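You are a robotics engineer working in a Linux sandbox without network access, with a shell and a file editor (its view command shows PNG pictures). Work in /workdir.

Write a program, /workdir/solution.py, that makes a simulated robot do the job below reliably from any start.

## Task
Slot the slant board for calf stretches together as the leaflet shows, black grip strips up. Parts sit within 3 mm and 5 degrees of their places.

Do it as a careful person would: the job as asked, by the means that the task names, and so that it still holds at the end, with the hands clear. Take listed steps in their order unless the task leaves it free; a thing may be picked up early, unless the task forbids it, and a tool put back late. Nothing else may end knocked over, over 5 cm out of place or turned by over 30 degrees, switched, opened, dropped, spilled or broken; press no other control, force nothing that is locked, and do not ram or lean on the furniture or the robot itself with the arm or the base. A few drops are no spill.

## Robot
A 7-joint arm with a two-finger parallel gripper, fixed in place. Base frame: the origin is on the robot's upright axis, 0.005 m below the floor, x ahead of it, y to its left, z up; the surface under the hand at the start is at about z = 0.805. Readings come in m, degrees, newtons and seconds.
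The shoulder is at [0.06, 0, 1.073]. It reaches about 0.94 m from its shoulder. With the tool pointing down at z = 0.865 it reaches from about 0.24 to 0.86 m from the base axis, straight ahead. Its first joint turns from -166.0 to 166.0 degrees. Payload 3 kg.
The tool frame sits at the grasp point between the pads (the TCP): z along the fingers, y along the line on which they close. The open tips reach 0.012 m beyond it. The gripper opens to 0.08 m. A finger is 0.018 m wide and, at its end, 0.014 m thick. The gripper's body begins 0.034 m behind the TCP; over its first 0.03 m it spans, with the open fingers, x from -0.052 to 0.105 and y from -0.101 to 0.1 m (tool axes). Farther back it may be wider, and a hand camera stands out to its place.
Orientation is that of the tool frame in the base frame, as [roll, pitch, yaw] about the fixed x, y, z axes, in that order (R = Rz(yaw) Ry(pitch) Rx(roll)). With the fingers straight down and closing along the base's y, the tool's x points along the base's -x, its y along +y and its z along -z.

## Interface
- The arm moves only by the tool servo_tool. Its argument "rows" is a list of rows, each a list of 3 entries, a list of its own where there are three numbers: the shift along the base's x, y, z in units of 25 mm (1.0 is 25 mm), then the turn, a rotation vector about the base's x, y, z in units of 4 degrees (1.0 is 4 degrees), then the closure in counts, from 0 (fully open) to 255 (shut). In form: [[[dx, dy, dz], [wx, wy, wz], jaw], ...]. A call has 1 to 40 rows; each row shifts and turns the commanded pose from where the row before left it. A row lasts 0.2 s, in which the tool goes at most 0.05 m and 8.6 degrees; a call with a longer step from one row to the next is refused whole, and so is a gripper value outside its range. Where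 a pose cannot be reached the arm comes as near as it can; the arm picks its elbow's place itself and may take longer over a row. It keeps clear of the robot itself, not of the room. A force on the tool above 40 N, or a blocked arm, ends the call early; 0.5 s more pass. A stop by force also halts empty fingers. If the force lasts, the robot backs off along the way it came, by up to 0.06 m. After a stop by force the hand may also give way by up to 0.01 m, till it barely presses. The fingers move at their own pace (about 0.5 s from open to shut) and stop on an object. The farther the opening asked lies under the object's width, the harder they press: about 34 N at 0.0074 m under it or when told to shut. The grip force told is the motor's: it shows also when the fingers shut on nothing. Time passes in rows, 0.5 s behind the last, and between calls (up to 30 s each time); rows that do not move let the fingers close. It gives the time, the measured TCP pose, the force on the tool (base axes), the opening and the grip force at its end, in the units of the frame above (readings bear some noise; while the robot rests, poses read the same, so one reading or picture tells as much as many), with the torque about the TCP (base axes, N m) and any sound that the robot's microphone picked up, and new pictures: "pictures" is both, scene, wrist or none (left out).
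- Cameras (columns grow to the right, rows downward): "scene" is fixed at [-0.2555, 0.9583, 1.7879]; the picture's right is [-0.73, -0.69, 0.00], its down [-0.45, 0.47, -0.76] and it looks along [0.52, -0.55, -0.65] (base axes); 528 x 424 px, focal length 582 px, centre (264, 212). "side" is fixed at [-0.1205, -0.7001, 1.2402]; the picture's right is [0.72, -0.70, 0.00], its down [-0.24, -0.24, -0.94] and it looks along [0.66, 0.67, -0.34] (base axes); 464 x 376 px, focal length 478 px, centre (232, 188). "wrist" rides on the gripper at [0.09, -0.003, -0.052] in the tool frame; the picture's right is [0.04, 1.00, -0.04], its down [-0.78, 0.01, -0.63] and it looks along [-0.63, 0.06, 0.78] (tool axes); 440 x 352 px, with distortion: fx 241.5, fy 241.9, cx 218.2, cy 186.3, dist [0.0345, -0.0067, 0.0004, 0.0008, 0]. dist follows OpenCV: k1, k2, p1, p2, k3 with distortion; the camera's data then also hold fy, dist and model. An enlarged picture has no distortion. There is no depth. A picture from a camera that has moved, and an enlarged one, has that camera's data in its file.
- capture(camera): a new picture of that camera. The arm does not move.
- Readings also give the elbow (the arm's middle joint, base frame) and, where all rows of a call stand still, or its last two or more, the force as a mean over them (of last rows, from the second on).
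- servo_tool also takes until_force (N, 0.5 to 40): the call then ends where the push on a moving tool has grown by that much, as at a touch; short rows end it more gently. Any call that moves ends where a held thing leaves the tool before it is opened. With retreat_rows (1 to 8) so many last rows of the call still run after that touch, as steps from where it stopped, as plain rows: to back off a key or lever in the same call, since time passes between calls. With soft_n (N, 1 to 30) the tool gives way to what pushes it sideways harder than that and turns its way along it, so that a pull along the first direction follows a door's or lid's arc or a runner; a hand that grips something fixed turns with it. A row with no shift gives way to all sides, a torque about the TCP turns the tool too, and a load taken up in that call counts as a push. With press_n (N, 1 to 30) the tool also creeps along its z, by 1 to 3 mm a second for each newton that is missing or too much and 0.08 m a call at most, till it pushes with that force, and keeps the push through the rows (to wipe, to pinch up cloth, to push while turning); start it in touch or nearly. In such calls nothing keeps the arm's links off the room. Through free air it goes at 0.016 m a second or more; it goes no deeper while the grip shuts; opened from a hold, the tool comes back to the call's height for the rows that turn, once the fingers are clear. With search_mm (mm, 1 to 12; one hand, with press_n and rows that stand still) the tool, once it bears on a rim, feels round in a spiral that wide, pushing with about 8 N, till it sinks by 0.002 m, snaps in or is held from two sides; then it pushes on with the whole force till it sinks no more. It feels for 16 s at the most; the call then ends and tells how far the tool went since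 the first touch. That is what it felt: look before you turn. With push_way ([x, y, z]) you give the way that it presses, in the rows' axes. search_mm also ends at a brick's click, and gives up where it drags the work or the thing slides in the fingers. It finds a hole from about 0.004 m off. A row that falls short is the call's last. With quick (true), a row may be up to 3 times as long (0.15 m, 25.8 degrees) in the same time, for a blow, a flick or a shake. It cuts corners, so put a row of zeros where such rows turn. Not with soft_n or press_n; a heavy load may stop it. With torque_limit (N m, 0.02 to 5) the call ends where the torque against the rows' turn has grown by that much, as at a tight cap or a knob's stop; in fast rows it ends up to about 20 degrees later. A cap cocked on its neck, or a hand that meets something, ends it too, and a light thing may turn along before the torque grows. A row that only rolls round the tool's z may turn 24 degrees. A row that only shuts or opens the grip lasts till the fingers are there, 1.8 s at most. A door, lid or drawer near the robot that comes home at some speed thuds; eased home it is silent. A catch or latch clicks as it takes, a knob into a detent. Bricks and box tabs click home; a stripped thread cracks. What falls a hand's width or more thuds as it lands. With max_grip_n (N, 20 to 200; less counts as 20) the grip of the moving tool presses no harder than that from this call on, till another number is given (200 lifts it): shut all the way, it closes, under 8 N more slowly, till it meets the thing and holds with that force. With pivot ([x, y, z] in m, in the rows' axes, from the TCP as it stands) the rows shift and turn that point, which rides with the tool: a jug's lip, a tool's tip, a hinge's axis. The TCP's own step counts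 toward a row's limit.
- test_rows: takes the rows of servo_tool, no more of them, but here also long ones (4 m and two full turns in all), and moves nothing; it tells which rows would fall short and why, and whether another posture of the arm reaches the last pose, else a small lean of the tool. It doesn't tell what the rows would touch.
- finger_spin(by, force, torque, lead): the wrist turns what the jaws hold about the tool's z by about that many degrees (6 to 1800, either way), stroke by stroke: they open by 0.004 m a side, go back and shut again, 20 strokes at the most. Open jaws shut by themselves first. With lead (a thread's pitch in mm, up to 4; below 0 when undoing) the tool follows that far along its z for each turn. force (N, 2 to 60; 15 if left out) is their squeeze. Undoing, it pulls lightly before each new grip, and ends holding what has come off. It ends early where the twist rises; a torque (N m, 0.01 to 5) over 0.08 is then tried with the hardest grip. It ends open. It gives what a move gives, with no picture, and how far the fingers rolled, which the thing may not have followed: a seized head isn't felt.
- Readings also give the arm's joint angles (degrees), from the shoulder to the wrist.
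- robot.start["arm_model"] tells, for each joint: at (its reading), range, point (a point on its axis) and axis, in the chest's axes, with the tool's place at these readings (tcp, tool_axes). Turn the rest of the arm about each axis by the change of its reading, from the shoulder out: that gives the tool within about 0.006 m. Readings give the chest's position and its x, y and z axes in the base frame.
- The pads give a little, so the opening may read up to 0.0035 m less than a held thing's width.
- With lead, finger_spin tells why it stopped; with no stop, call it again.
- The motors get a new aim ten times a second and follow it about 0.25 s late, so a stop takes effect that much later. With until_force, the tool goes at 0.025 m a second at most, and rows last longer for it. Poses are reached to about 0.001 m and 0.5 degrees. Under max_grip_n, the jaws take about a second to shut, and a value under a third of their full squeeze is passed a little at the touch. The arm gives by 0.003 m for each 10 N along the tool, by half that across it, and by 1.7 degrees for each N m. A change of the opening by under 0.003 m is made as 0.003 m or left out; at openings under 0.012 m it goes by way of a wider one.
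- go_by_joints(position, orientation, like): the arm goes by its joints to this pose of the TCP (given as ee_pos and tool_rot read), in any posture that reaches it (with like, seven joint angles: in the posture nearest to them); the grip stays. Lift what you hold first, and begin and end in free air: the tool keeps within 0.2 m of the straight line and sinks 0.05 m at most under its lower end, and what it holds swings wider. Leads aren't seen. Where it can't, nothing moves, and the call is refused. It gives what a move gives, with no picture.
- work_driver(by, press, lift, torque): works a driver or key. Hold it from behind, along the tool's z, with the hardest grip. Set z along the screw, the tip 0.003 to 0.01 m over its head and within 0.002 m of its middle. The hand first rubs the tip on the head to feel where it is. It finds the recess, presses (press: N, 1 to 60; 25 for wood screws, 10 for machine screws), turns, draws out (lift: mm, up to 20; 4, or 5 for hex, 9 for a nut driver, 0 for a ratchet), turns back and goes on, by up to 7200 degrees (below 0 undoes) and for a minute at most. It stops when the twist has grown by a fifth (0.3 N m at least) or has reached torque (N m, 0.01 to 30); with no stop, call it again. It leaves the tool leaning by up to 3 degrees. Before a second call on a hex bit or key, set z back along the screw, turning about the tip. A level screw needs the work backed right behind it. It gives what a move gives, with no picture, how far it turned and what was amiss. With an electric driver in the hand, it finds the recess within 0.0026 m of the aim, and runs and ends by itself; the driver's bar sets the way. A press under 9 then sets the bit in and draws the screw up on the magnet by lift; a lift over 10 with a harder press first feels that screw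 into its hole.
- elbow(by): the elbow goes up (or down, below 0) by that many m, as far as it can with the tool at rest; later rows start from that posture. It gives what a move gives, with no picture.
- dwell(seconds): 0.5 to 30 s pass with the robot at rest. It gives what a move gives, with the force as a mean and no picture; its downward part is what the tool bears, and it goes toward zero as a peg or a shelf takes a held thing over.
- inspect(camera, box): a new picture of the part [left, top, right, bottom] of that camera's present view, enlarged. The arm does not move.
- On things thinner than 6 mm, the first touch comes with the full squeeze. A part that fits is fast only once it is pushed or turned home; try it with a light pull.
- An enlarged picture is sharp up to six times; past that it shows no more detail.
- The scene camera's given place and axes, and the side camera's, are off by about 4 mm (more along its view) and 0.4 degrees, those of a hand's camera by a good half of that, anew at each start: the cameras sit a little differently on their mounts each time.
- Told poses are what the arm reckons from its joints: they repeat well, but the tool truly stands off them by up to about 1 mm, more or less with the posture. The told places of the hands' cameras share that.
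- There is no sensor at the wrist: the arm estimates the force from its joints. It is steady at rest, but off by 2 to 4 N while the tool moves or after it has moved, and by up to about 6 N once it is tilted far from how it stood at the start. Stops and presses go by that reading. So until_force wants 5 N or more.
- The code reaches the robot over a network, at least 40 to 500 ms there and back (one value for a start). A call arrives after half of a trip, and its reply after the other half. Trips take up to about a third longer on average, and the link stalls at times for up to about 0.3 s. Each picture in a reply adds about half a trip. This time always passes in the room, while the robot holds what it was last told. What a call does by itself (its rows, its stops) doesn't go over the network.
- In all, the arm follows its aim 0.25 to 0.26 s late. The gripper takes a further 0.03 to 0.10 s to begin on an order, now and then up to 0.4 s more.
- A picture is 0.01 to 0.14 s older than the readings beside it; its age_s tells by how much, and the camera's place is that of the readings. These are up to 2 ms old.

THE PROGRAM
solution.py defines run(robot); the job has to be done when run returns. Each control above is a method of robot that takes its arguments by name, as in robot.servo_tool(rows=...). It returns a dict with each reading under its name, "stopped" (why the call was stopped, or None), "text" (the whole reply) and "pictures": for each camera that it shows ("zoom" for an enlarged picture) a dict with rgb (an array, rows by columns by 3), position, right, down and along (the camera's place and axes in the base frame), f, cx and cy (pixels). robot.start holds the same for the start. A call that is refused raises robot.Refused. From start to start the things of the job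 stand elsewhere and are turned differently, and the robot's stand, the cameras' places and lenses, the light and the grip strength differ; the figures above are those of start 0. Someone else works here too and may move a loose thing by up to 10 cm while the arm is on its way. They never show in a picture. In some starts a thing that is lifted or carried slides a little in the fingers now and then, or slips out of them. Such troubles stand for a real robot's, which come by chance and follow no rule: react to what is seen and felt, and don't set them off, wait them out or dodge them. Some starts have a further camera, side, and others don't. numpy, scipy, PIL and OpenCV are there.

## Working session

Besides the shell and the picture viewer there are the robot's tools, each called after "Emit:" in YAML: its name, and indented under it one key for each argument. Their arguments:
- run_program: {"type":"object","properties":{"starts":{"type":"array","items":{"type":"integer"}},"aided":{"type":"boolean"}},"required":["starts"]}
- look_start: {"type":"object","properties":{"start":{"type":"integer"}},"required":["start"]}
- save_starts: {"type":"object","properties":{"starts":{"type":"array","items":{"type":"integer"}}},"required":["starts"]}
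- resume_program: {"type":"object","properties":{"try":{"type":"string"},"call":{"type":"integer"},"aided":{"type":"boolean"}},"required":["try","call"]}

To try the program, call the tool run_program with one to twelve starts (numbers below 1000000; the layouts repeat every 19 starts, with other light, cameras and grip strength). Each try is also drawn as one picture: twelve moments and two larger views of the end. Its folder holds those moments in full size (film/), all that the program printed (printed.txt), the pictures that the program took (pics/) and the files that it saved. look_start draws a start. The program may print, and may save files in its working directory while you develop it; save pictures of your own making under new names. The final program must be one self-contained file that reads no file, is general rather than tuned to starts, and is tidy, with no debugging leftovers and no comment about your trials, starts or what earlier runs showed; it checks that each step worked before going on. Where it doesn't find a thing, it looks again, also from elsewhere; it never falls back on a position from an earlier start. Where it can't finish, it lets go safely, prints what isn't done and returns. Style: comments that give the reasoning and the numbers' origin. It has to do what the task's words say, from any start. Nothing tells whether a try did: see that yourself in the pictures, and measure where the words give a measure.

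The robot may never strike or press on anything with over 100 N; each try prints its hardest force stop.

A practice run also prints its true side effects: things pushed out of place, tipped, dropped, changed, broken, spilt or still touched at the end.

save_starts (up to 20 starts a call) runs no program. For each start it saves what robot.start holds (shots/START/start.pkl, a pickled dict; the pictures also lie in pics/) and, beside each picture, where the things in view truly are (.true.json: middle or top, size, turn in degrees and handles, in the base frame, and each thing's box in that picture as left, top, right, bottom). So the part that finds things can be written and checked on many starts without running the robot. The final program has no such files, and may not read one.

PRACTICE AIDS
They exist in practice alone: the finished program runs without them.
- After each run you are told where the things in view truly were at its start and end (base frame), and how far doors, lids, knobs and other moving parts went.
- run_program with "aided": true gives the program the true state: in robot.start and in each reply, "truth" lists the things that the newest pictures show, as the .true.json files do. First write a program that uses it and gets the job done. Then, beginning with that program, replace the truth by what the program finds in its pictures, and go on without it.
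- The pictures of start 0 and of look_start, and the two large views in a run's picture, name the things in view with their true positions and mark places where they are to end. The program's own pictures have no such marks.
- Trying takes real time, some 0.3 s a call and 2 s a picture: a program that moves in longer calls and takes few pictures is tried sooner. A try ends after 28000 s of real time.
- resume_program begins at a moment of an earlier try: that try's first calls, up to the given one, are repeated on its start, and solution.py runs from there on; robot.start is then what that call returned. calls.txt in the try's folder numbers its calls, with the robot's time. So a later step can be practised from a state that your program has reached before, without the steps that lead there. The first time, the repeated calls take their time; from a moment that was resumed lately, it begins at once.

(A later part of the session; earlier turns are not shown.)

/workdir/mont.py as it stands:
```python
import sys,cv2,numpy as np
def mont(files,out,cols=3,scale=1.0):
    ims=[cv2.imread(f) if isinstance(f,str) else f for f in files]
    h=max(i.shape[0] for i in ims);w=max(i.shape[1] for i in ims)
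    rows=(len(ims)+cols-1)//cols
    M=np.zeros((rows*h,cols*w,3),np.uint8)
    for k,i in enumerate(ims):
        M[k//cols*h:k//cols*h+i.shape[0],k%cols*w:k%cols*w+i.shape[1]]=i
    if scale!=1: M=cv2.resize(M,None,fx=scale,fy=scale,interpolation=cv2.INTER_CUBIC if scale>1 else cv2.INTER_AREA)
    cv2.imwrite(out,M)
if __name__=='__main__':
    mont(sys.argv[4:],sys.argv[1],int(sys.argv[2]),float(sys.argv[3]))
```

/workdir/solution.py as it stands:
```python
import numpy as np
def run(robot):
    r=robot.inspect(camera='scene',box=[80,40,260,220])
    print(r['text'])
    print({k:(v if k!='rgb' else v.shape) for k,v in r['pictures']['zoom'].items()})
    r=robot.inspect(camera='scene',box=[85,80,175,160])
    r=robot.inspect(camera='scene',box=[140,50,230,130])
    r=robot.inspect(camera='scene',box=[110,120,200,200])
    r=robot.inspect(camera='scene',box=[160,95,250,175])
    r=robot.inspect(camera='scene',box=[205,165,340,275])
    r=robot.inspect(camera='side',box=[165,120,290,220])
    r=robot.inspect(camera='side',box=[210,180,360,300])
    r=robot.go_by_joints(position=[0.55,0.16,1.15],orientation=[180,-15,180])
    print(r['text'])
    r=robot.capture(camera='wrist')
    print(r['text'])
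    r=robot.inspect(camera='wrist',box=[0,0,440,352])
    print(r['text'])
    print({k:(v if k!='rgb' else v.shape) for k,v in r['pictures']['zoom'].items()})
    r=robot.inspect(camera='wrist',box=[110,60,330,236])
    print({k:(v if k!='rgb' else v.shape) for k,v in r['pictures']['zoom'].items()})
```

View /workdir/pics/a.png

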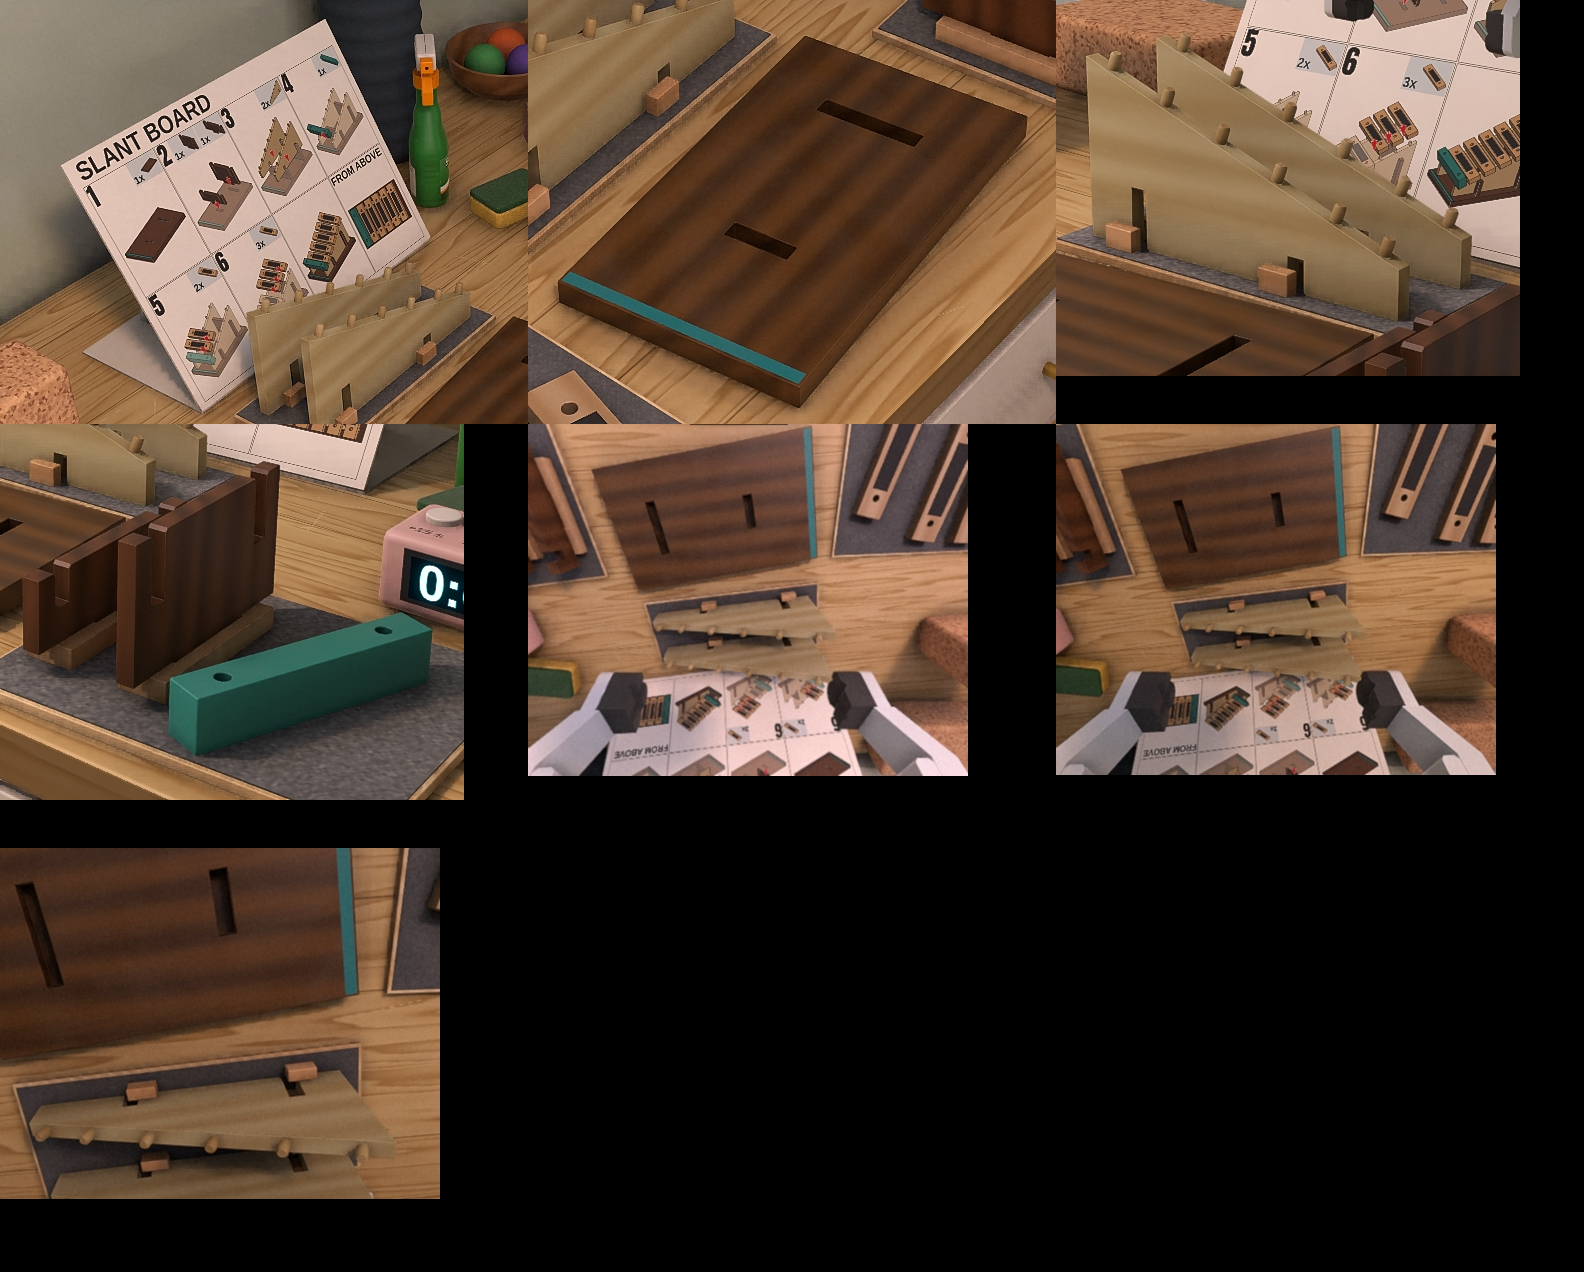

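```bash
cd /workdir; python3 mont.py pics/a.png 2 1.4 runs/003_start0/pics/00[2-5]_zoom.png
```

```text
(no output)
```

View /workdir/pics/a.png

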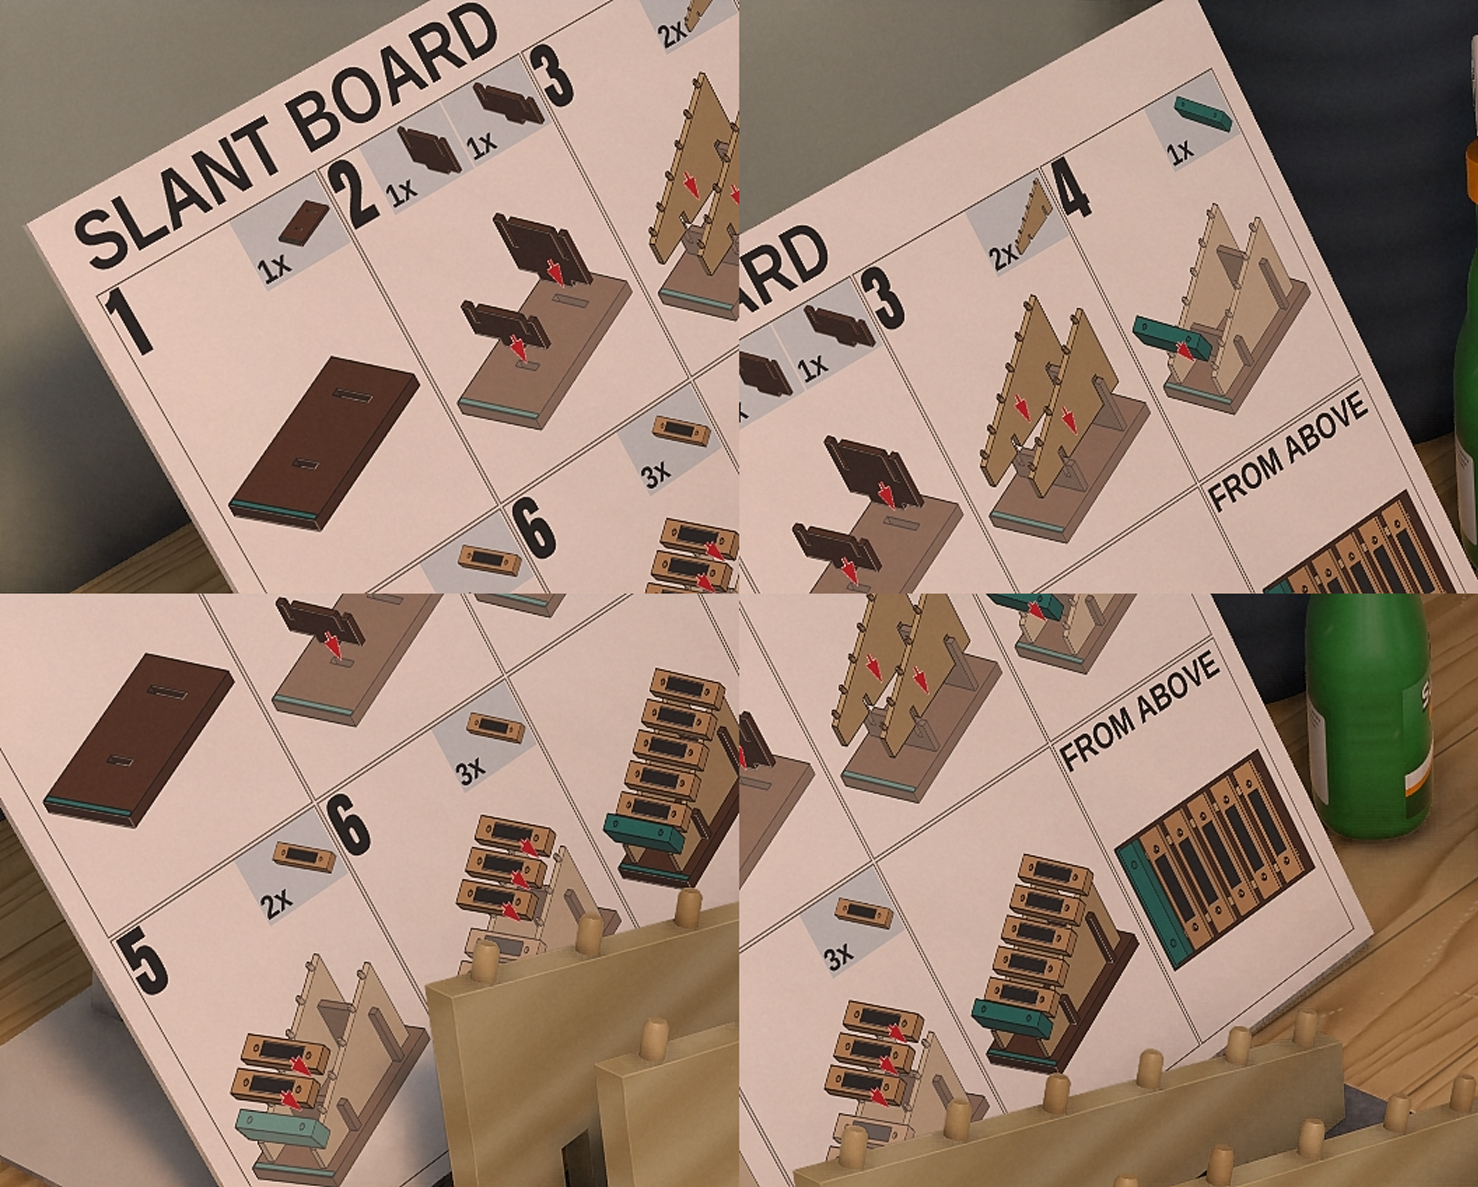

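```bash
cd /workdir; mkdir -p dev; cat > dev/x1.py <<'E'
import numpy as np, pickle, time, os
from scipy.spatial.transform import Rotation as Rot
def R_of(r): return Rot.from_euler('xyz',r['tool_rot'],degrees=True).as_matrix()
def tool_R(heading,pitch=0):
    # heading: azimuth in which the camera looks (tool -x)
    return Rot.from_euler('xyz',[180,-pitch,180+heading],degrees=True).as_matrix()
class A:
    def __init__(s,robot):
        s.robot=robot; s.r=robot.start
        w=robot.start['pictures']['wrist']; R=R_of(s.r)
        s.cp=R.T@(w['position']-s.r['ee_pos']); s.cR=R.T@np.c_[w['right'],w['down'],w['along']]; s.w=w
    def move(s,p,R,jaw=0,**k):
        d=np.array(p)-s.r['ee_pos']; w=Rot.from_matrix(R@R_of(s.r).T).as_rotvec(degrees=True)
        n=int(max(np.linalg.norm(d)/0.04,np.linalg.norm(w)/8))+1
        s.r=s.robot.servo_tool(rows=[[list(d/n/0.025),list(w/n/4),jaw]]*n,**k)
        print('move',n,np.round((np.array(p)-s.r['ee_pos'])*1000,1),np.round(Rot.from_matrix(R@R_of(s.r).T).as_rotvec(degrees=True),2),s.r['stopped'],s.r['wrist_force'],s.r['joint angles'],s.r['time_s'])
    def look(s,t,dist,heading,pitch,sizes):
        R=tool_R(heading,pitch); a=np.radians(28)
        p=np.array(t)-R@(s.cp+dist*np.array([-np.sin(a),0,np.cos(a)]))
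        s.move(p,R); s.move(p,R)
        for tt,h in sizes:
            q=s.cR.T@(R.T@(np.array(t)+tt-p)-s.cp); u=q[0]/q[2]*s.w['f']+s.w['cx']; v=q[1]/q[2]*s.w['f']+s.w['cy']
            s.robot.inspect(camera='wrist',box=[int(u-h*1.25),int(v-h),int(u+h*1.25),int(v+h)])
def run(robot):
    print(os.getcwd(),os.listdir('.'),[x for x in dir(robot) if x[0]!='_'])
    print(robot.start['truth'][:2])
    t=time.process_time(); a=np.random.rand(1000,1000); a@a; np.sort(a.ravel()); print('cpu',time.process_time()-t)
    a=A(robot); z=np.zeros(3)
    for h,p in ((0,25),(-80,10),(0,0),(90,10),(170,10)):
        a.look([0.5,0.128,0.826],0.33,h,p,[(z,110)])
    for h,p in ((170,0),(100,-10),(10,20),(-80,-10)):
        a.look([0.505,-0.16,0.86],0.28,h,p,[(z,95)])
    for h,p in ((-80,20),(0,10),(80,0)):
        a.look([0.505,-0.254,0.84],0.25,h,p,[(z,85)])
    for h,p in ((90,20),(0,-10)):
        a.look([0.556,-0.426,0.82],0.25,h,p,[(z,85)])
    a.move([0.5,0.0,1.1],tool_R(0))
    y=np.array([-0.01,0.07,0])
    a.look([0.653,0.158,0.884],0.27,8,-35,[(z,110),(y,70),(-y,70)])
    a.move([0.55,0.15,1.1],tool_R(0))
    a.look([0.653,0.158,0.884],0.3,8,15,[(z,110),(y,60),(-y,60)])
    a.look([0.68,0.158,0.884],0.3,98,10,[(z,110)])
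    print(robot.test_rows(rows=[[[0,0,0],[0,0,-55],0]]))
    print(robot.test_rows(rows=[[[0,0,0],[0,0,5],0]]))
E
cp dev/x1.py solution.py
```

```text
(no output)
```

Emit:
run_program:
  starts: [0]
  aided: true

```text
start 0: the program ran to its end; ended at 79 s after 59 calls; force stops 0; side effects: none; picture: runs/004_start0/film.png
truly, at the start (base frame, m): base plate middle [0.5, 0.128, 0.816], turned -78.0 degrees; low cross rib middle [0.499, -0.103, 0.846], turned 99.0 degrees; tall cross rib middle [0.509, -0.17, 0.867], turned 99.0 degrees; wedge side middle [0.653, 0.158, 0.884], turned 98.0 degrees; wedge side middle [0.726, 0.168, 0.884], turned 98.0 degrees; heel bar middle [0.505, -0.254, 0.832], turned 76.0 degrees; tread slat middle [0.444, 0.531, 0.822], turned 90.0 degrees; tread slat middle [0.443, 0.47, 0.822], turned 83.0 degrees; tread slat middle [0.41, 0.38, 0.822], turned -102.0 degrees; tread slat middle [0.453, 0.637, 0.814], turned -86.0 degrees; tread slat middle [0.556, -0.426, 0.814], turned -78.0 degrees; rib board middle [0.515, -0.207, 0.817], turned -81.0 degrees; add key middle [0.703, -0.217, 0.864], slid to -0.0 (shut 0.0, open 0.002); start key middle [0.707, -0.257, 0.864], slid to -0.0 (shut 0.0, open 0.002); clear key middle [0.712, -0.296, 0.864], slid to -0.0 (shut 0.0, open 0.002); hold timer middle [0.702, -0.257, 0.834], turned -84.0 degrees
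truly, at the end (base frame, m): base plate middle [0.5, 0.128, 0.816], turned -78.0 degrees; low cross rib middle [0.499, -0.103, 0.846], turned 99.0 degrees; tall cross rib middle [0.509, -0.17, 0.867], turned 99.0 degrees; wedge side middle [0.653, 0.158, 0.884], turned 98.0 degrees; wedge side middle [0.726, 0.168, 0.884], turned 98.0 degrees; heel bar middle [0.505, -0.254, 0.832], turned 76.0 degrees; tread slat middle [0.444, 0.531, 0.822], turned 90.0 degrees; tread slat middle [0.443, 0.47, 0.822], turned 83.0 degrees; tread slat middle [0.41, 0.38, 0.822], turned -102.0 degrees; tread slat middle [0.453, 0.637, 0.814], turned -86.0 degrees; tread slat middle [0.556, -0.426, 0.814], turned -78.0 degrees; wedge board middle [0.69, 0.163, 0.818], turned -82.0 degrees; slant board leaflet middle [0.89, 0.153, 0.938], turned -81.0 degrees; mat spray trigger middle [0.879, -0.124, 0.986], turned to -0.0 degrees (shut 0.0, open 20.0); mat spray middle [0.902, -0.144, 0.918], turned -42.0 degrees; add key middle [0.703, -0.217, 0.864], slid to -0.0 (shut 0.0, open 0.002)
truly, parts that move: add key slides from 0 (shut) to 2 (open) mm: -0 at the start, -0 to -0 on the way, -0 at the end; start key slides from 0 (shut) to 2 (open) mm: -0 at the start, -0 to -0 on the way, -0 at the end; clear key slides from 0 (shut) to 2 (open) mm: -0 at the start, -0 to -0 on the way, -0 at the end; middle bench drawer slides from 0 (shut) to 360 (open) mm: 35.9 at the start, 35.9 to 35.9 on the way, 35.9 at the end; mat spray trigger turns from 0 (shut) to 20 (open) degrees: -0 at the start, -0 to -0 on the way, -0 at the end
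[0.0, 0.002]}], 'pictures': {}}
{'stopped': None, 'text': 'every row is in reach', 'every row is in reach': '', 'truth': [{'name': 'base plate', 'centre': [0.5, 0.128, 0.816], 'size': [0.305, 0.179, 0.021], 'yaw': -78.0, 'tilt': 0, 'foot_top_z': [0.805, 0.826]}, {'name': 'low cross rib', 'centre': [0.499, -0.103, 0.846], 'size': [0.013, 0.162, 0.061], 'yaw': 99.0, 'tilt': 0, 'foot_top_z': [0.816, 0.877]}, {'name': 'tall cross rib', 'centre': [0.509, -0.17, 0.867], 'size': [0.013, 0.162, 0.102], 'yaw': 99.0, 'tilt': 0, 'foot_top_z': [0.816, 0.918]}, {'name': 'wedge side', 'centre': [0.653, 0.158, 0.884], 'size': [0.274, 0.013, 0.141], 'yaw': 98.0, 'tilt': 0, 'foot_top_z': [0.814, 0.955]}, {'name': 'wedge side', 'centre': [0.726, 0.168, 0.884], 'size': [0.274, 0.013, 0.141], 'yaw': 98.0, 'tilt': 0, 'foot_top_z': [0.814, 0.955]}, {'name': 'heel bar', 'centre': [0.505, -0.254, 0.832], 'size': [0.027, 0.168, 0.036], 'yaw': 76.0, 'tilt': 0, 'foot_top_z': [0.814, 0.85]}, {'name': 'tread slat', 'centre': [0.444, 0.531, 0.822], 'size': [0.038, 0.168, 0.017], 'yaw': 90.0, 'tilt': 0, 'foot_top_z': [0.813, 0.83]}, {'name': 'tread slat', 'centre': [0.443, 0.47, 0.822], 'size': [0.038, 0.168, 0.017], 'yaw': 83.0, 'tilt': 0, 'foot_top_z': [0.813, 0.83]}, {'name': 'tread slat', 'centre': [0.41, 0.38, 0.822], 'size': [0.038, 0.168, 0.017], 'yaw': -102.0, 'tilt': 0, 'foot_top_z': [0.813, 0.83]}, {'name': 'tread slat', 'centre': [0.453, 0.637, 0.814], 'size': [0.038, 0.168, 0.017], 'yaw': -86.0, 'tilt': 0, 'foot_top_z': [0.805, 0.822]}, {'name': 'tread slat', 'centre': [0.556, -0.426, 0.814], 'size': [0.038, 0.168, 0.017], 'yaw': -78.0, 'tilt': 0, 'foot_top_z': [0.805, 0.822]}, {'name': 'wedge board', 'centre': [0.69, 0.163, 0.818], 'size': [0.316, 0.132, 0.025], 'yaw': -82.0, 'tilt': 0, 'foot_top_z':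 [0.805, 0.831]}, {'name': 'slant board leaflet', 'centre': [0.89, 0.153, 0.938], 'size': [0.42, 0.193, 0.265], 'yaw': -81.0, 'tilt': 0, 'foot_top_z': [0.805, 1.071]}, {'name': 'mat spray trigger', 'centre': [0.879, -0.124, 0.986], 'handles': [[0.874, -0.119, 0.98]], 'moves': 'turns', 'axis': [-0.67, -0.74, 0.0], 'pivot': [0.882, -0.126, 1.008], 'now': -0.0, 'shut_open': [0.0, 20.0]}, {'name': 'mat spray', 'centre': [0.902, -0.144, 0.918], 'size': [0.099, 0.052, 0.225], 'yaw': -42.0, 'tilt': 0, 'foot_top_z': [0.805, 1.03]}, {'name': 'add key', 'centre': [0.703, -0.217, 0.864], 'moves': 'slides', 'axis': [0.0, 0.0, -1.0], 'now': -0.0, 'shut_open': [0.0, 0.002]}], 'pictures': {}}
```

```bash
cd /workdir; cat runs/004_start0/printed.txt | cut -c1-220 | head -24; ls runs/004_start0/pics/*zoom.png | wc -l; python3 mont.py pics/a.png 4 0.9 $(ls runs/004_start0/pics/*zoom.png | sed -n '1,2p;6,21p')
```

```text
/workdir/runs/004_start0 ['.link', 'solution.py', 'printed.txt', 'pics'] ['Refused', 'start']
[{'name': 'base plate', 'centre': [0.5, 0.128, 0.816], 'size': [0.305, 0.179, 0.021], 'yaw': -78.0, 'tilt': 0, 'foot_top_z': [0.805, 0.826]}, {'name': 'low cross rib', 'centre': [0.499, -0.103, 0.846], 'size': [0.013, 0.
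cpu 0.050124027000000015
move 9 [-0.3  0.2  0.7] [ 0.18 -0.    0.12] None [-0.4, -1.3, -0.5] [10.6, 7.2, 2.5, 107.1, 5.1, 90.1, 12.3] 2.5
move 1 [-0.1 -0.  -0.2] [0.  0.1 0.2] None [-0.7, -1.0, -0.3] [10.6, 7.1, 2.5, 107.2, 5.2, 90.1, 12.2] 3.5
move 11 [ 1.   0.4 -0.1] [-0.33  0.14  0.04] None [-0.9, -0.2, 1.0] [8.7, -15.1, 6.4, 135.3, 13.8, 59.4, 87.9] 6.9
move 1 [0.  0.  0.5] [ 0.07 -0.39 -0.27] None [-1.3, -0.5, 0.7] [8.7, -14.6, 6.5, 134.7, 13.5, 60.0, 88.0] 7.8
move 11 [ 0.1 -0.5 -0.4] [-0.   0.2 -0.4] None [-0.1, 0.2, 0.1] [18.0, -26.0, 1.3, 146.0, 0.6, 59.8, 18.5] 11.3
move 1 [-0.5  0.2 -0.1] [-0.4 -0.3  0.3] None [-0.8, 0.0, -0.5] [17.9, -25.8, 1.1, 145.8, 1.0, 60.1, 18.7] 12.3
move 12 [0.  0.3 0.2] [-0.2  -0.1  -0.28] None [-1.3, 0.5, 0.1] [26.6, -15.3, -9.0, 134.6, -13.0, 64.3, -66.4] 15.9
move 1 [-0.5  0.1  0. ] [0.   0.2  0.27] None [-1.3, -0.7, -0.5] [26.5, -15.3, -8.8, 134.6, -13.2, 64.2, -65.5] 16.9
move 11 [-0.3 -0.5  0.1] [ 0.1  -0.02 -0.48] None [-1.2, -0.8, 0.4] [38.9, -17.7, -21.9, 138.6, -14.6, 49.9, -144.5] 20.3
move 1 [-0.2 -0.4  0.3] [ 0.1  -0.02  0.22] None [-1.3, -1.0, 0.2] [38.7, -17.7, -21.8, 138.6, -14.7, 49.9, -143.7] 21.4
move 8 [ 0.9  1.1 -0.1] [-0.55 -0.21  0.3 ] None [-0.2, 0.2, 0.8] [29.0, -6.9, -47.5, 126.3, -5.4, 58.8, -185.1] 24.2
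move 1 [-0.3 -0.6  0.2] [ 0.03  0.2  -0.1 ] None [-0.4, -0.6, 0.0] [29.1, -7.2, -47.2, 126.7, -6.1, 58.1, -184.8] 25.1
move 9 [0.7 0.5 0.2] [ 0.02 -0.1  -0.02] None [-0.9, -0.4, 0.7] [20.4, -1.7, -49.8, 122.8, 7.0, 64.9, -132.6] 28.1
move 1 [-0.3 -0.6  0.1] [ 0.12 -0.08 -0.22] None [-1.3, -0.9, 0.1] [20.4, -1.7, -49.7, 122.7, 7.0, 64.9, -132.7] 29.1
move 12 [ 0.6 -0.5 -0. ] [0.46 0.08 0.53] None [-1.7, -0.8, -0.6] [22.1, 3.2, -37.3, 115.1, -6.8, 80.4, -22.7] 32.8
move 1 [-0.1  0.4 -0.2] [-0.41  0.13 -0.26] None [-1.4, 0.4, -0.1] [21.8, 3.5, -37.3, 114.8, -6.2, 80.5, -24.1] 33.8
move 12 [ 0.5  0.2 -0.4] [-0.25  0.26  0.15] None [1.0, -1.1, -1.3] [17.7, -19.6, -25.1, 142.3, -21.7, 54.4, 86.4] 37.4
move 1 [-0.7 -1.  -0.3] [ 0.03 -0.19 -0.07] None [-0.7, -1.2, -1.1] [17.9, -19.2, -25.0, 141.9, -21.7, 54.9, 86.4] 38.4
move 6 [-0.2  1.   0.8] [-0.1  -0.02 -0.2 ] None [-1.1, 1.3, 0.4] [10.0, 15.5, -50.1, 112.7, 25.2, 75.3, 28.7] 40.8
move 1 [-0.  -0.9 -0.6] [ 0.1   0.02 -0.1 ] None [-0.7, 0.3, -0.1] [10.4, 15.0, -50.2, 113.0, 24.8, 75.0, 29.2] 41.8
move 11 [-0.4 -0.4  0.1] [-0.1   0.    0.12] None [-1.1, -0.9, 0.2] [13.5, 3.8, -41.8, 122.7, -2.4, 63.3, -27.1] 45.2
21
```

View /workdir/pics/a.png

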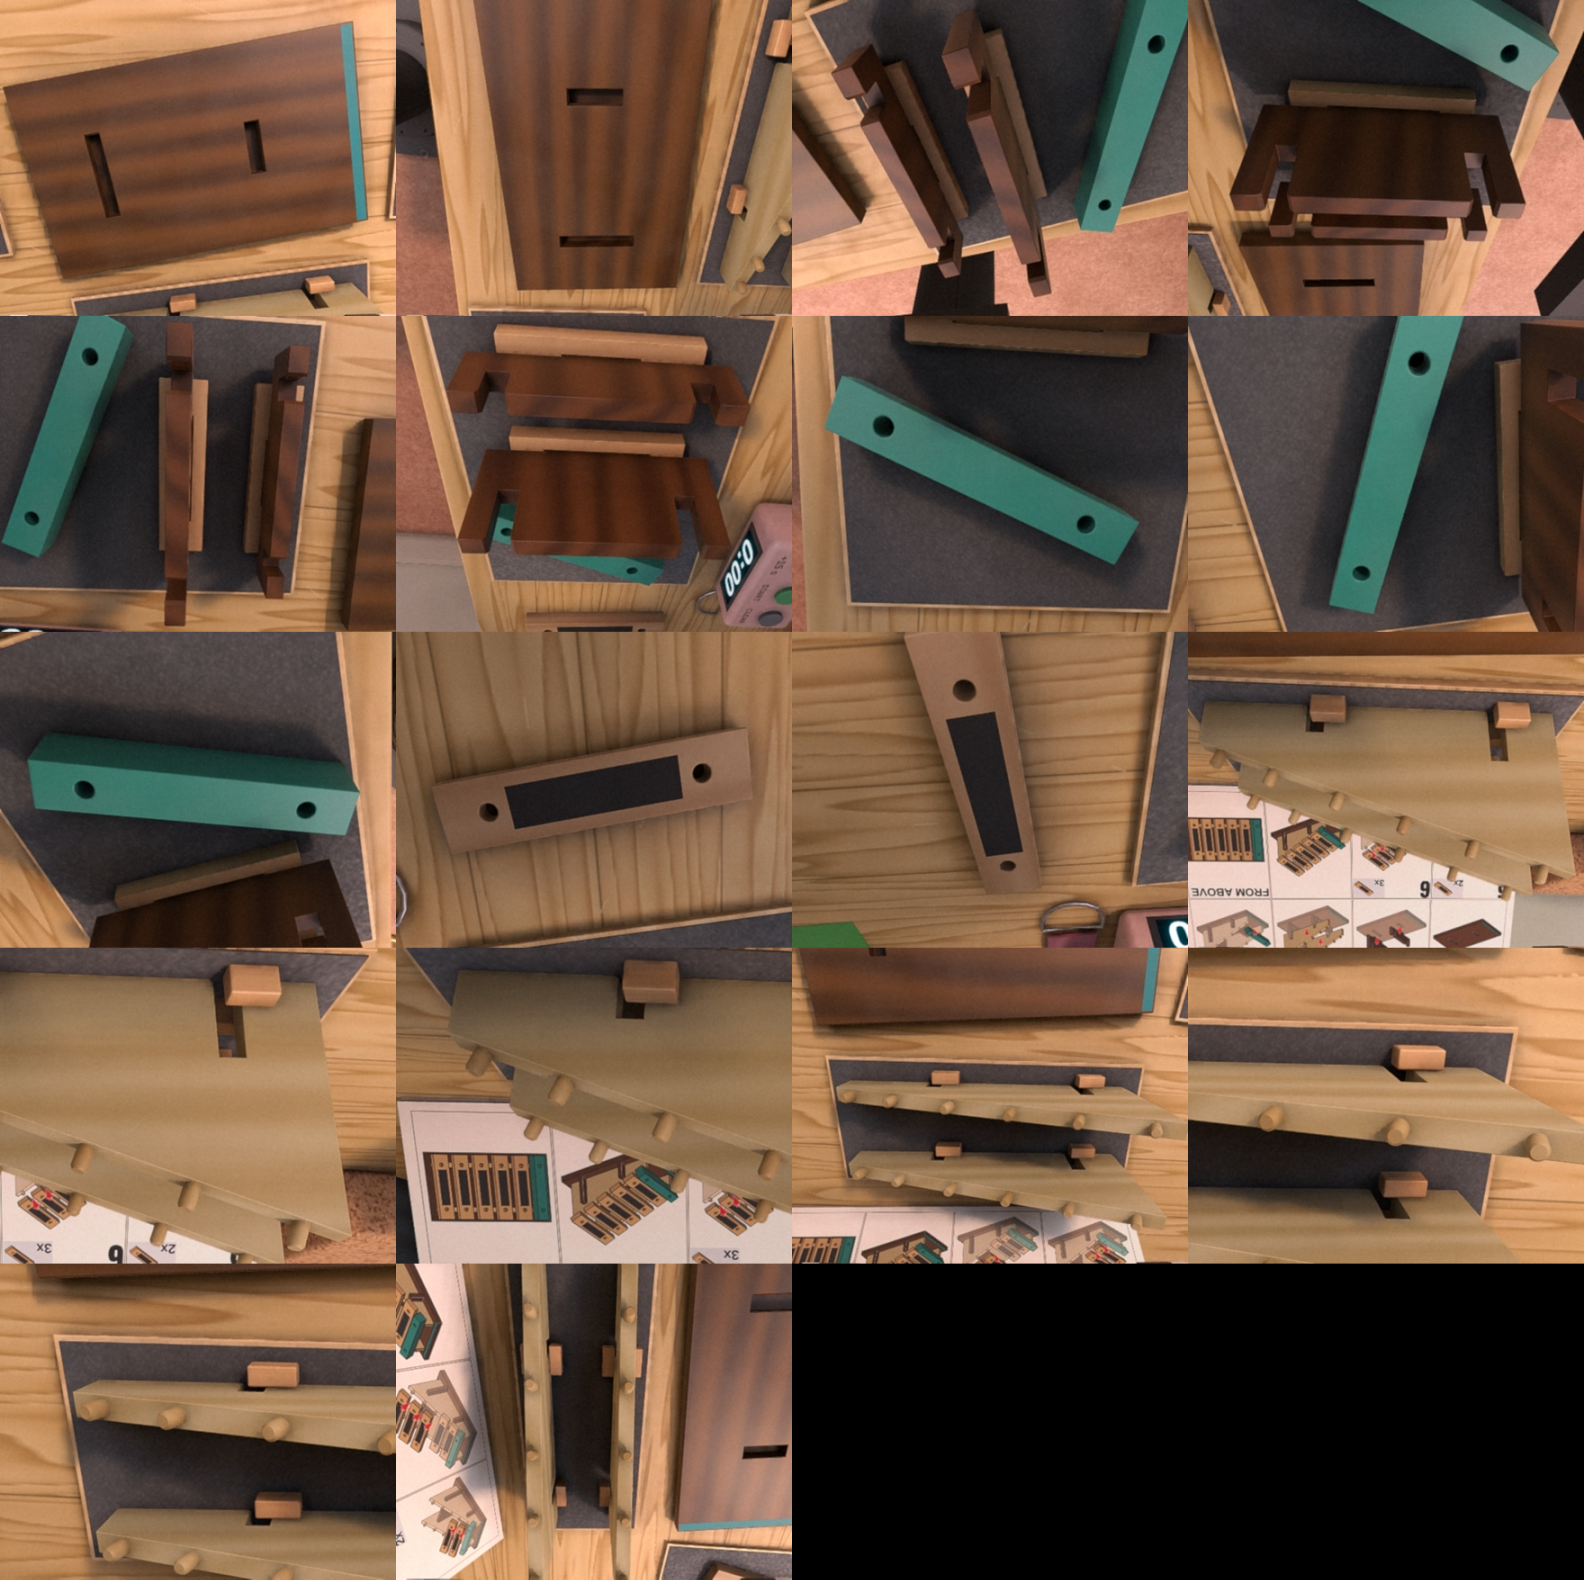

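```bash
cd /workdir; cat > dev/ortho0.py <<'E'
import json,cv2,numpy as np,glob
fs=sorted(glob.glob('runs/004_start0/pics/*zoom.png'))
S=1.053
def ortho(f,o,u,v,ur,vr,k):
    c=json.load(open(f[:-3]+'json')); im=cv2.imread(f)
    U,V=np.meshgrid(np.arange(ur[0],ur[1],1/k),np.arange(vr[1],vr[0],-1/k))
    P=np.array(o)+(U[...,None]*u+V[...,None]*v)*S/1000-c['position']
    z=P@c['along']; x=P@c['right']/z*c['f']+c['cx']-.5; y=P@c['down']/z*c['f']+c['cy']-.5
    o=cv2.remap(im,x.astype('f4'),y.astype('f4'),cv2.INTER_CUBIC)
    o=(255*(o/255.)**.7).astype('u1')
    for a in range(ur[0],ur[1],10):
        X=int((a-ur[0])*k); o[:,X]=o[:,X]*.7+70
        if a%20==0: cv2.putText(o,str(a),(X,12),0,.4,(0,255,255))
    for a in range(vr[0]+10,vr[1],10):
        Y=int((vr[1]-a)*k); o[Y]=o[Y]*.7+70; cv2.putText(o,str(a),(0,Y),0,.4,(0,255,255))
    return o
def ax(y): y=np.radians(y); return np.array([np.cos(y),np.sin(y),0]),np.array([-np.sin(y),np.cos(y),0])
Z=np.array([0,0,1.])
x,y=ax(-78); a=ortho(fs[0],[.5,.128,.826],x,y,(-160,160),(-50,50),4)
x,y=ax(98); b=ortho(fs[14],np.array([.653,.158,.814])+y*.0063,x,Z,(-160,160),(-10,150),4)
x,y=ax(99); c=ortho(fs[8],np.array([.509,-.17,.816])+x*.0063,y,Z,(-80,80),(-10,110),4)
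d=ortho(fs[8],np.array([.499,-.103,.816])+x*.0063,y,Z,(-80,80),(-10,110),4)
cv2.imwrite('pics/a.png',np.vstack([a,b,np.hstack([c,d])]))
E
python3 dev/ortho0.py; grep -v "^{'stopped': None, 'text': 'every" runs/004_start0/printed.txt | tail -1 | cut -c1-900
```

```text
move 1 [ 0.1 -0.3  0.4] [ 0.04 -0.29  0.05] None [-0.1, 0.3, 0.4] [21.7, 15.4, -6.5, 93.7, -8.5, 72.8, -79.9] 77.4
```

View /workdir/pics/a.png

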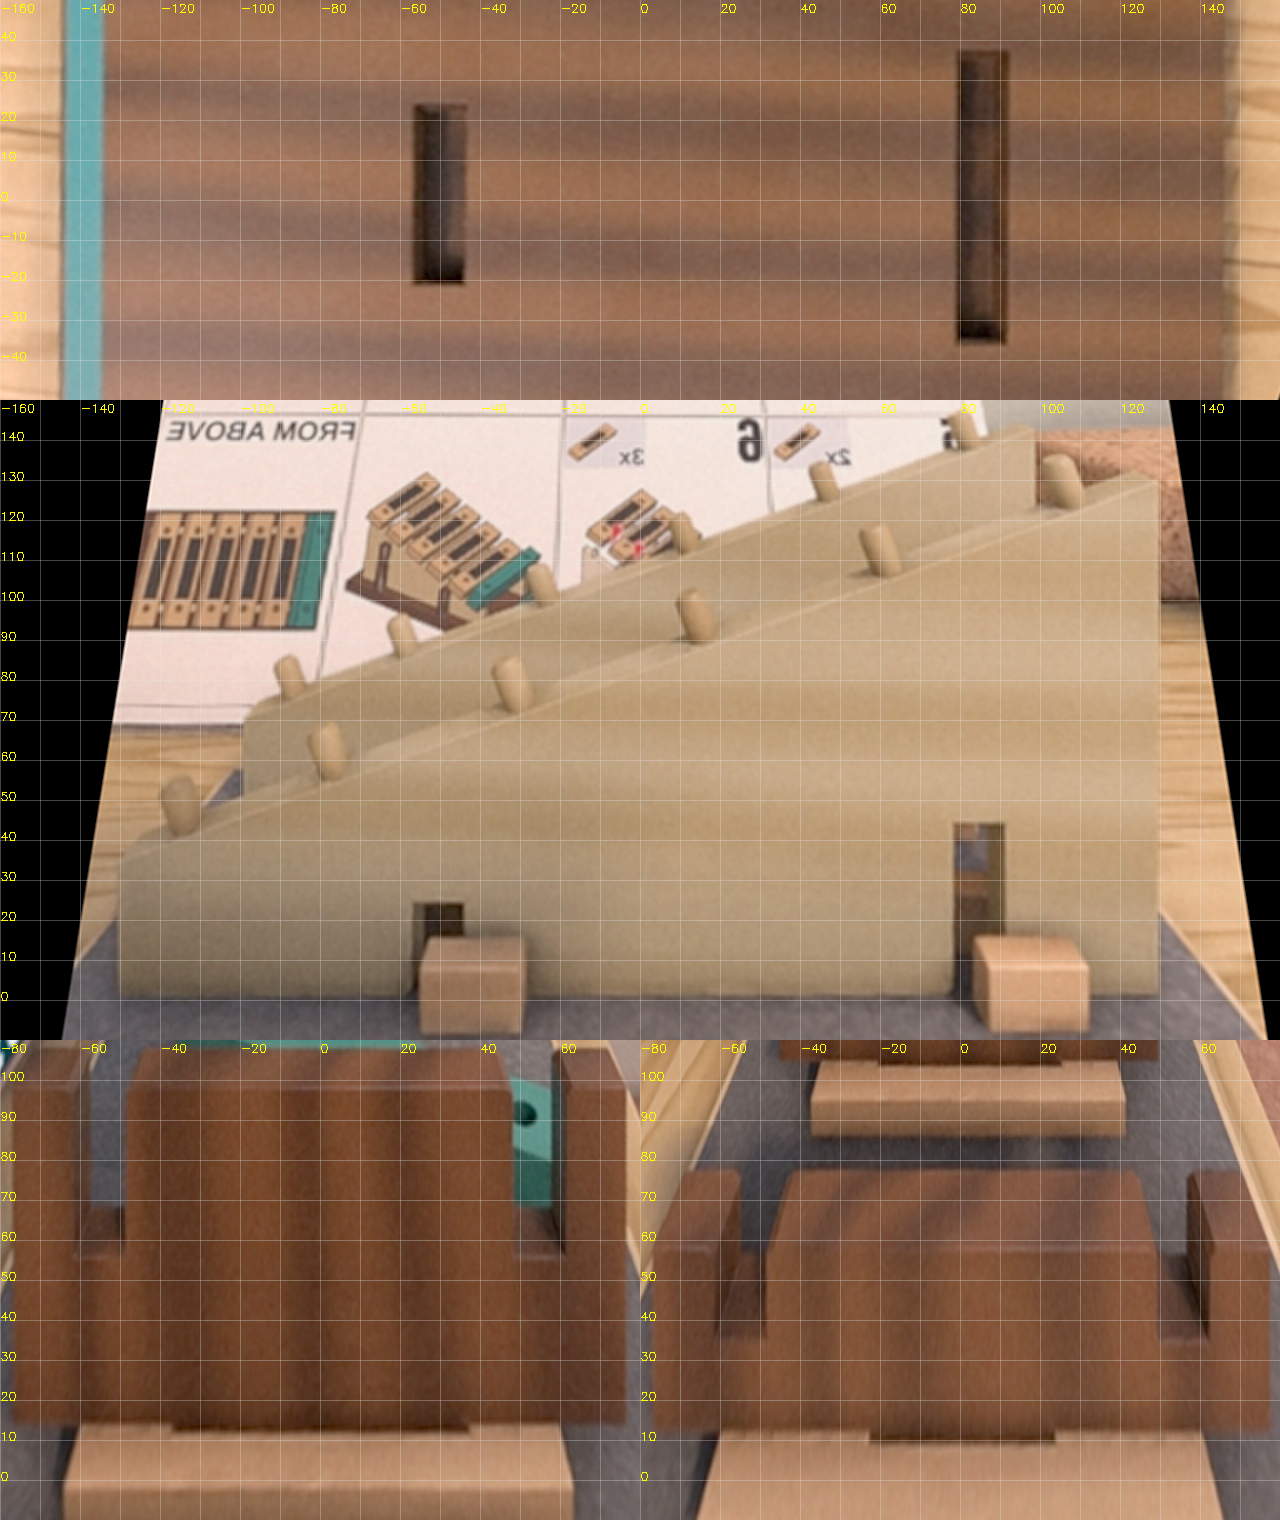

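```bash
cd /workdir; python3 - <<'E'
s=open('dev/x1.py').read().split('def run')[0]
s+='''
def run(robot):
    a=A(robot); R=tool_R(12); p=np.array([0.5,0.12,0.93])
    def rep(tag,r): 
        a.r=r; print(tag,np.round((r['ee_pos']-p)*1000,1),np.round(Rot.from_matrix(R_of(r)@R.T).as_rotvec(degrees=True),2),r['wrist_force'],r['time_s'])
    def step(d,n=1,w=(0,0,0),**k): rep('step %s %s x%d'%(d,w,n),robot.servo_tool(rows=[[[x/25/n for x in d],[x/4/n for x in w],0]]*n,**k))
    a.move(p,R)
    for i in range(3): rep('dwell',robot.dwell(seconds=0.5))
    for i in range(3): step((0,0,0))
    for i in range(5): step((0.2,0,0))
    for i in range(5): step((-0.2,0,0))
    for i in range(4): step((0,0.3,0))
    for i in range(4): step((0,-0.3,0))
    for i in range(3): step((0,0,0),1,(0,0,0.2))
    for i in range(3): step((0,0,0),1,(0,0,-0.2))
    for i in range(4): step((0,0,-5),2)
    for i in range(2): step((0,0,10),2)
    for i in range(4): step((0,0,-5),2,until_force=6)
    print(robot.test_rows(rows=[[[0,0,0],[0,0,-40],0]])['text'])
    print(robot.test_rows(rows=[[[0,0,0],[0,0,-5],0]]*9)['text'])
    print(robot.test_rows(rows=[[[4,0,0],[0,0,0],0]]*5)['text'])
'''
open('solution.py','w').write(s)
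E
```

```text
(no output)
```

Emit:
run_program:
  starts: [0]
  aided: true

```text
start 0: the program ran to its end; ended at 47 s after 44 calls; force stops 0; side effects: none; picture: runs/005_start0/film.png
truly, at the start (base frame, m): base plate middle [0.5, 0.128, 0.816], turned -78.0 degrees; low cross rib middle [0.499, -0.103, 0.846], turned 99.0 degrees; tall cross rib middle [0.509, -0.17, 0.867], turned 99.0 degrees; wedge side middle [0.653, 0.158, 0.884], turned 98.0 degrees; wedge side middle [0.726, 0.168, 0.884], turned 98.0 degrees; heel bar middle [0.505, -0.254, 0.832], turned 76.0 degrees; tread slat middle [0.444, 0.531, 0.822], turned 90.0 degrees; tread slat middle [0.443, 0.47, 0.822], turned 83.0 degrees; tread slat middle [0.41, 0.38, 0.822], turned -102.0 degrees; tread slat middle [0.453, 0.637, 0.814], turned -86.0 degrees; tread slat middle [0.556, -0.426, 0.814], turned -78.0 degrees; rib board middle [0.515, -0.207, 0.817], turned -81.0 degrees; add key middle [0.703, -0.217, 0.864], slid to -0.0 (shut 0.0, open 0.002); start key middle [0.707, -0.257, 0.864], slid to -0.0 (shut 0.0, open 0.002); clear key middle [0.712, -0.296, 0.864], slid to -0.0 (shut 0.0, open 0.002); hold timer middle [0.702, -0.257, 0.834], turned -84.0 degrees
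truly, at the end (base frame, m): base plate middle [0.5, 0.128, 0.816], turned -78.0 degrees; low cross rib middle [0.499, -0.103, 0.846], turned 99.0 degrees; tall cross rib middle [0.509, -0.17, 0.867], turned 99.0 degrees; wedge side middle [0.653, 0.158, 0.884], turned 98.0 degrees; wedge side middle [0.726, 0.168, 0.884], turned 98.0 degrees; heel bar middle [0.505, -0.254, 0.832], turned 76.0 degrees; tread slat middle [0.444, 0.531, 0.822], turned 90.0 degrees; tread slat middle [0.443, 0.47, 0.822], turned 83.0 degrees; tread slat middle [0.41, 0.38, 0.822], turned -102.0 degrees; tread slat middle [0.453, 0.637, 0.814], turned -86.0 degrees; tread slat middle [0.556, -0.426, 0.814], turned -78.0 degrees; wedge board middle [0.69, 0.163, 0.818], turned -82.0 degrees; middle bench drawer middle [0.55, 0.124, 0.674], slid to 0.0359 (shut 0.0, open 0.36); rib board middle [0.515, -0.207, 0.817], turned -81.0 degrees; tread board middle [0.45, 0.454, 0.809], turned -87.0 degrees; slant board leaflet middle [0.89, 0.153, 0.938], turned -81.0 degrees
truly, parts that move: add key slides from 0 (shut) to 2 (open) mm: -0 at the start, -0 to -0 on the way, -0 at the end; start key slides from 0 (shut) to 2 (open) mm: -0 at the start, -0 to -0 on the way, -0 at the end; clear key slides from 0 (shut) to 2 (open) mm: -0 at the start, -0 to -0 on the way, -0 at the end; middle bench drawer slides from 0 (shut) to 360 (open) mm: 35.9 at the start, 35.9 to 35.9 on the way, 35.9 at the end
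(0, 0.3, 0) (0, 0, 0) x1 [-0.3  0.2  0. ] [-0.29 -0.06 -0.1 ] [-0.3, -0.2, -0.2] 21.5
step (0, 0.3, 0) (0, 0, 0) x1 [-0.3  0.2  0. ] [-0.29 -0.06 -0.1 ] [-0.3, -0.2, -0.2] 22.5
step (0, 0.3, 0) (0, 0, 0) x1 [-0.9  1.  -0.1] [-0.29 -0.06 -0.1 ] [-0.5, -0.9, -0.1] 23.5
step (0, 0.3, 0) (0, 0, 0) x1 [-0.2  1.6  0. ] [-0.29 -0.06 -0.1 ] [-0.7, -0.8, 0.1] 24.5
step (0, -0.3, 0) (0, 0, 0) x1 [-0.2  1.5  0.1] [-0.29 -0.06 -0.1 ] [-0.7, -0.7, 0.1] 25.4
step (0, -0.3, 0) (0, 0, 0) x1 [-0.2  1.5  0. ] [-0.29 -0.06 -0.1 ] [-0.7, -0.7, 0.2] 26.4
step (0, -0.3, 0) (0, 0, 0) x1 [-0.1  0.6 -0.2] [-0.29 -0.06 -0.1 ] [-1.3, -0.3, 0.7] 27.4
step (0, -0.3, 0) (0, 0, 0) x1 [-0.1  0.7 -0.2] [-0.29 -0.06 -0.1 ] [-1.2, -0.2, 0.6] 28.4
step (0, 0, 0) (0, 0, 0.2) x1 [-0.1  0.7 -0.2] [-0.29 -0.06 -0.1 ] [-1.1, -0.3, 0.6] 29.4
step (0, 0, 0) (0, 0, 0.2) x1 [-0.1  0.7 -0.2] [-0.29 -0.06  0.4 ] [-1.1, -0.2, 0.5] 30.4
step (0, 0, 0) (0, 0, 0.2) x1 [-0.1  0.7 -0.2] [-0.29 -0.06  0.4 ] [-1.1, -0.2, 0.6] 31.3
step (0, 0, 0) (0, 0, -0.2) x1 [-0.1  0.7 -0.2] [-0.29 -0.06  0.4 ] [-1.1, -0.2, 0.6] 32.3
step (0, 0, 0) (0, 0, -0.2) x1 [-0.1  0.7 -0.2] [-0.29 -0.06  0.4 ] [-1.0, -0.1, 0.6] 33.3
step (0, 0, 0) (0, 0, -0.2) x1 [-0.1  0.7 -0.2] [-0.29 -0.06 -0.1 ] [-0.4, -0.6, -0.2] 34.3
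step (0, 0, -5) (0, 0, 0) x2 [-0.1  0.5 -5.2] [-0.29 -0.06 -0.1 ] [-0.2, 0.4, 0.4] 35.5
step (0, 0, -5) (0, 0, 0) x2 [ -0.6  -0.1 -10.3] [-0.29 -0.06 -0.1 ] [-1.4, 0.0, 1.6] 36.6
step (0, 0, -5) (0, 0, 0) x2 [ -0.8  -0.1 -15. ] [-0.29 -0.06 -0.1 ] [-1.2, -0.3, 2.0] 37.8
step (0, 0, -5) (0, 0, 0) x2 [ -0.5   0.  -19.6] [-0.29 -0.06 -0.1 ] [0.0, -0.1, 1.4] 39.0
step (0, 0, 10) (0, 0, 0) x2 [ -0.7   0.  -10.2] [-0.27 -0.16 -0.1 ] [-1.3, -0.9, -1.1] 40.2
step (0, 0, 10) (0, 0, 0) x2 [-0.4  0.3  0. ] [-0.29 -0.06 -0.1 ] [-0.6, -0.3, -0.4] 41.4
step (0, 0, -5) (0, 0, 0) x2 [-0.5  0.4 -5.3] [-0.29 -0.06 -0.1 ] [-1.2, 0.1, 0.6] 42.5
step (0, 0, -5) (0, 0, 0) x2 [ -0.6   0.3 -10.3] [-0.29 -0.06 -0.1 ] [-0.6, -0.8, 0.8] 43.8
step (0, 0, -5) (0, 0, 0) x2 [ -0.5   0.2 -15.1] [-0.29 -0.06 -0.1 ] [-0.8, 0.0, 1.5] 44.9
step (0, 0, -5) (0, 0, 0) x2 [ -0.4   0.2 -20.2] [-0.29 -0.06 -0.1 ] [-0.5, -0.2, 0.9] 46.1
every row is in reach
would fall short: row 9 (row 9: joint 2, 7 at its end (1 is at the shoulder); short by 0.001 m and 14.0 degrees; another posture of the arm reaches the last pose)
would fall short: row 4, 5 (row 4: the arm is stretched; short by 0.043 m and 0.0 degrees; no clear posture reaches the last pose from here)
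```

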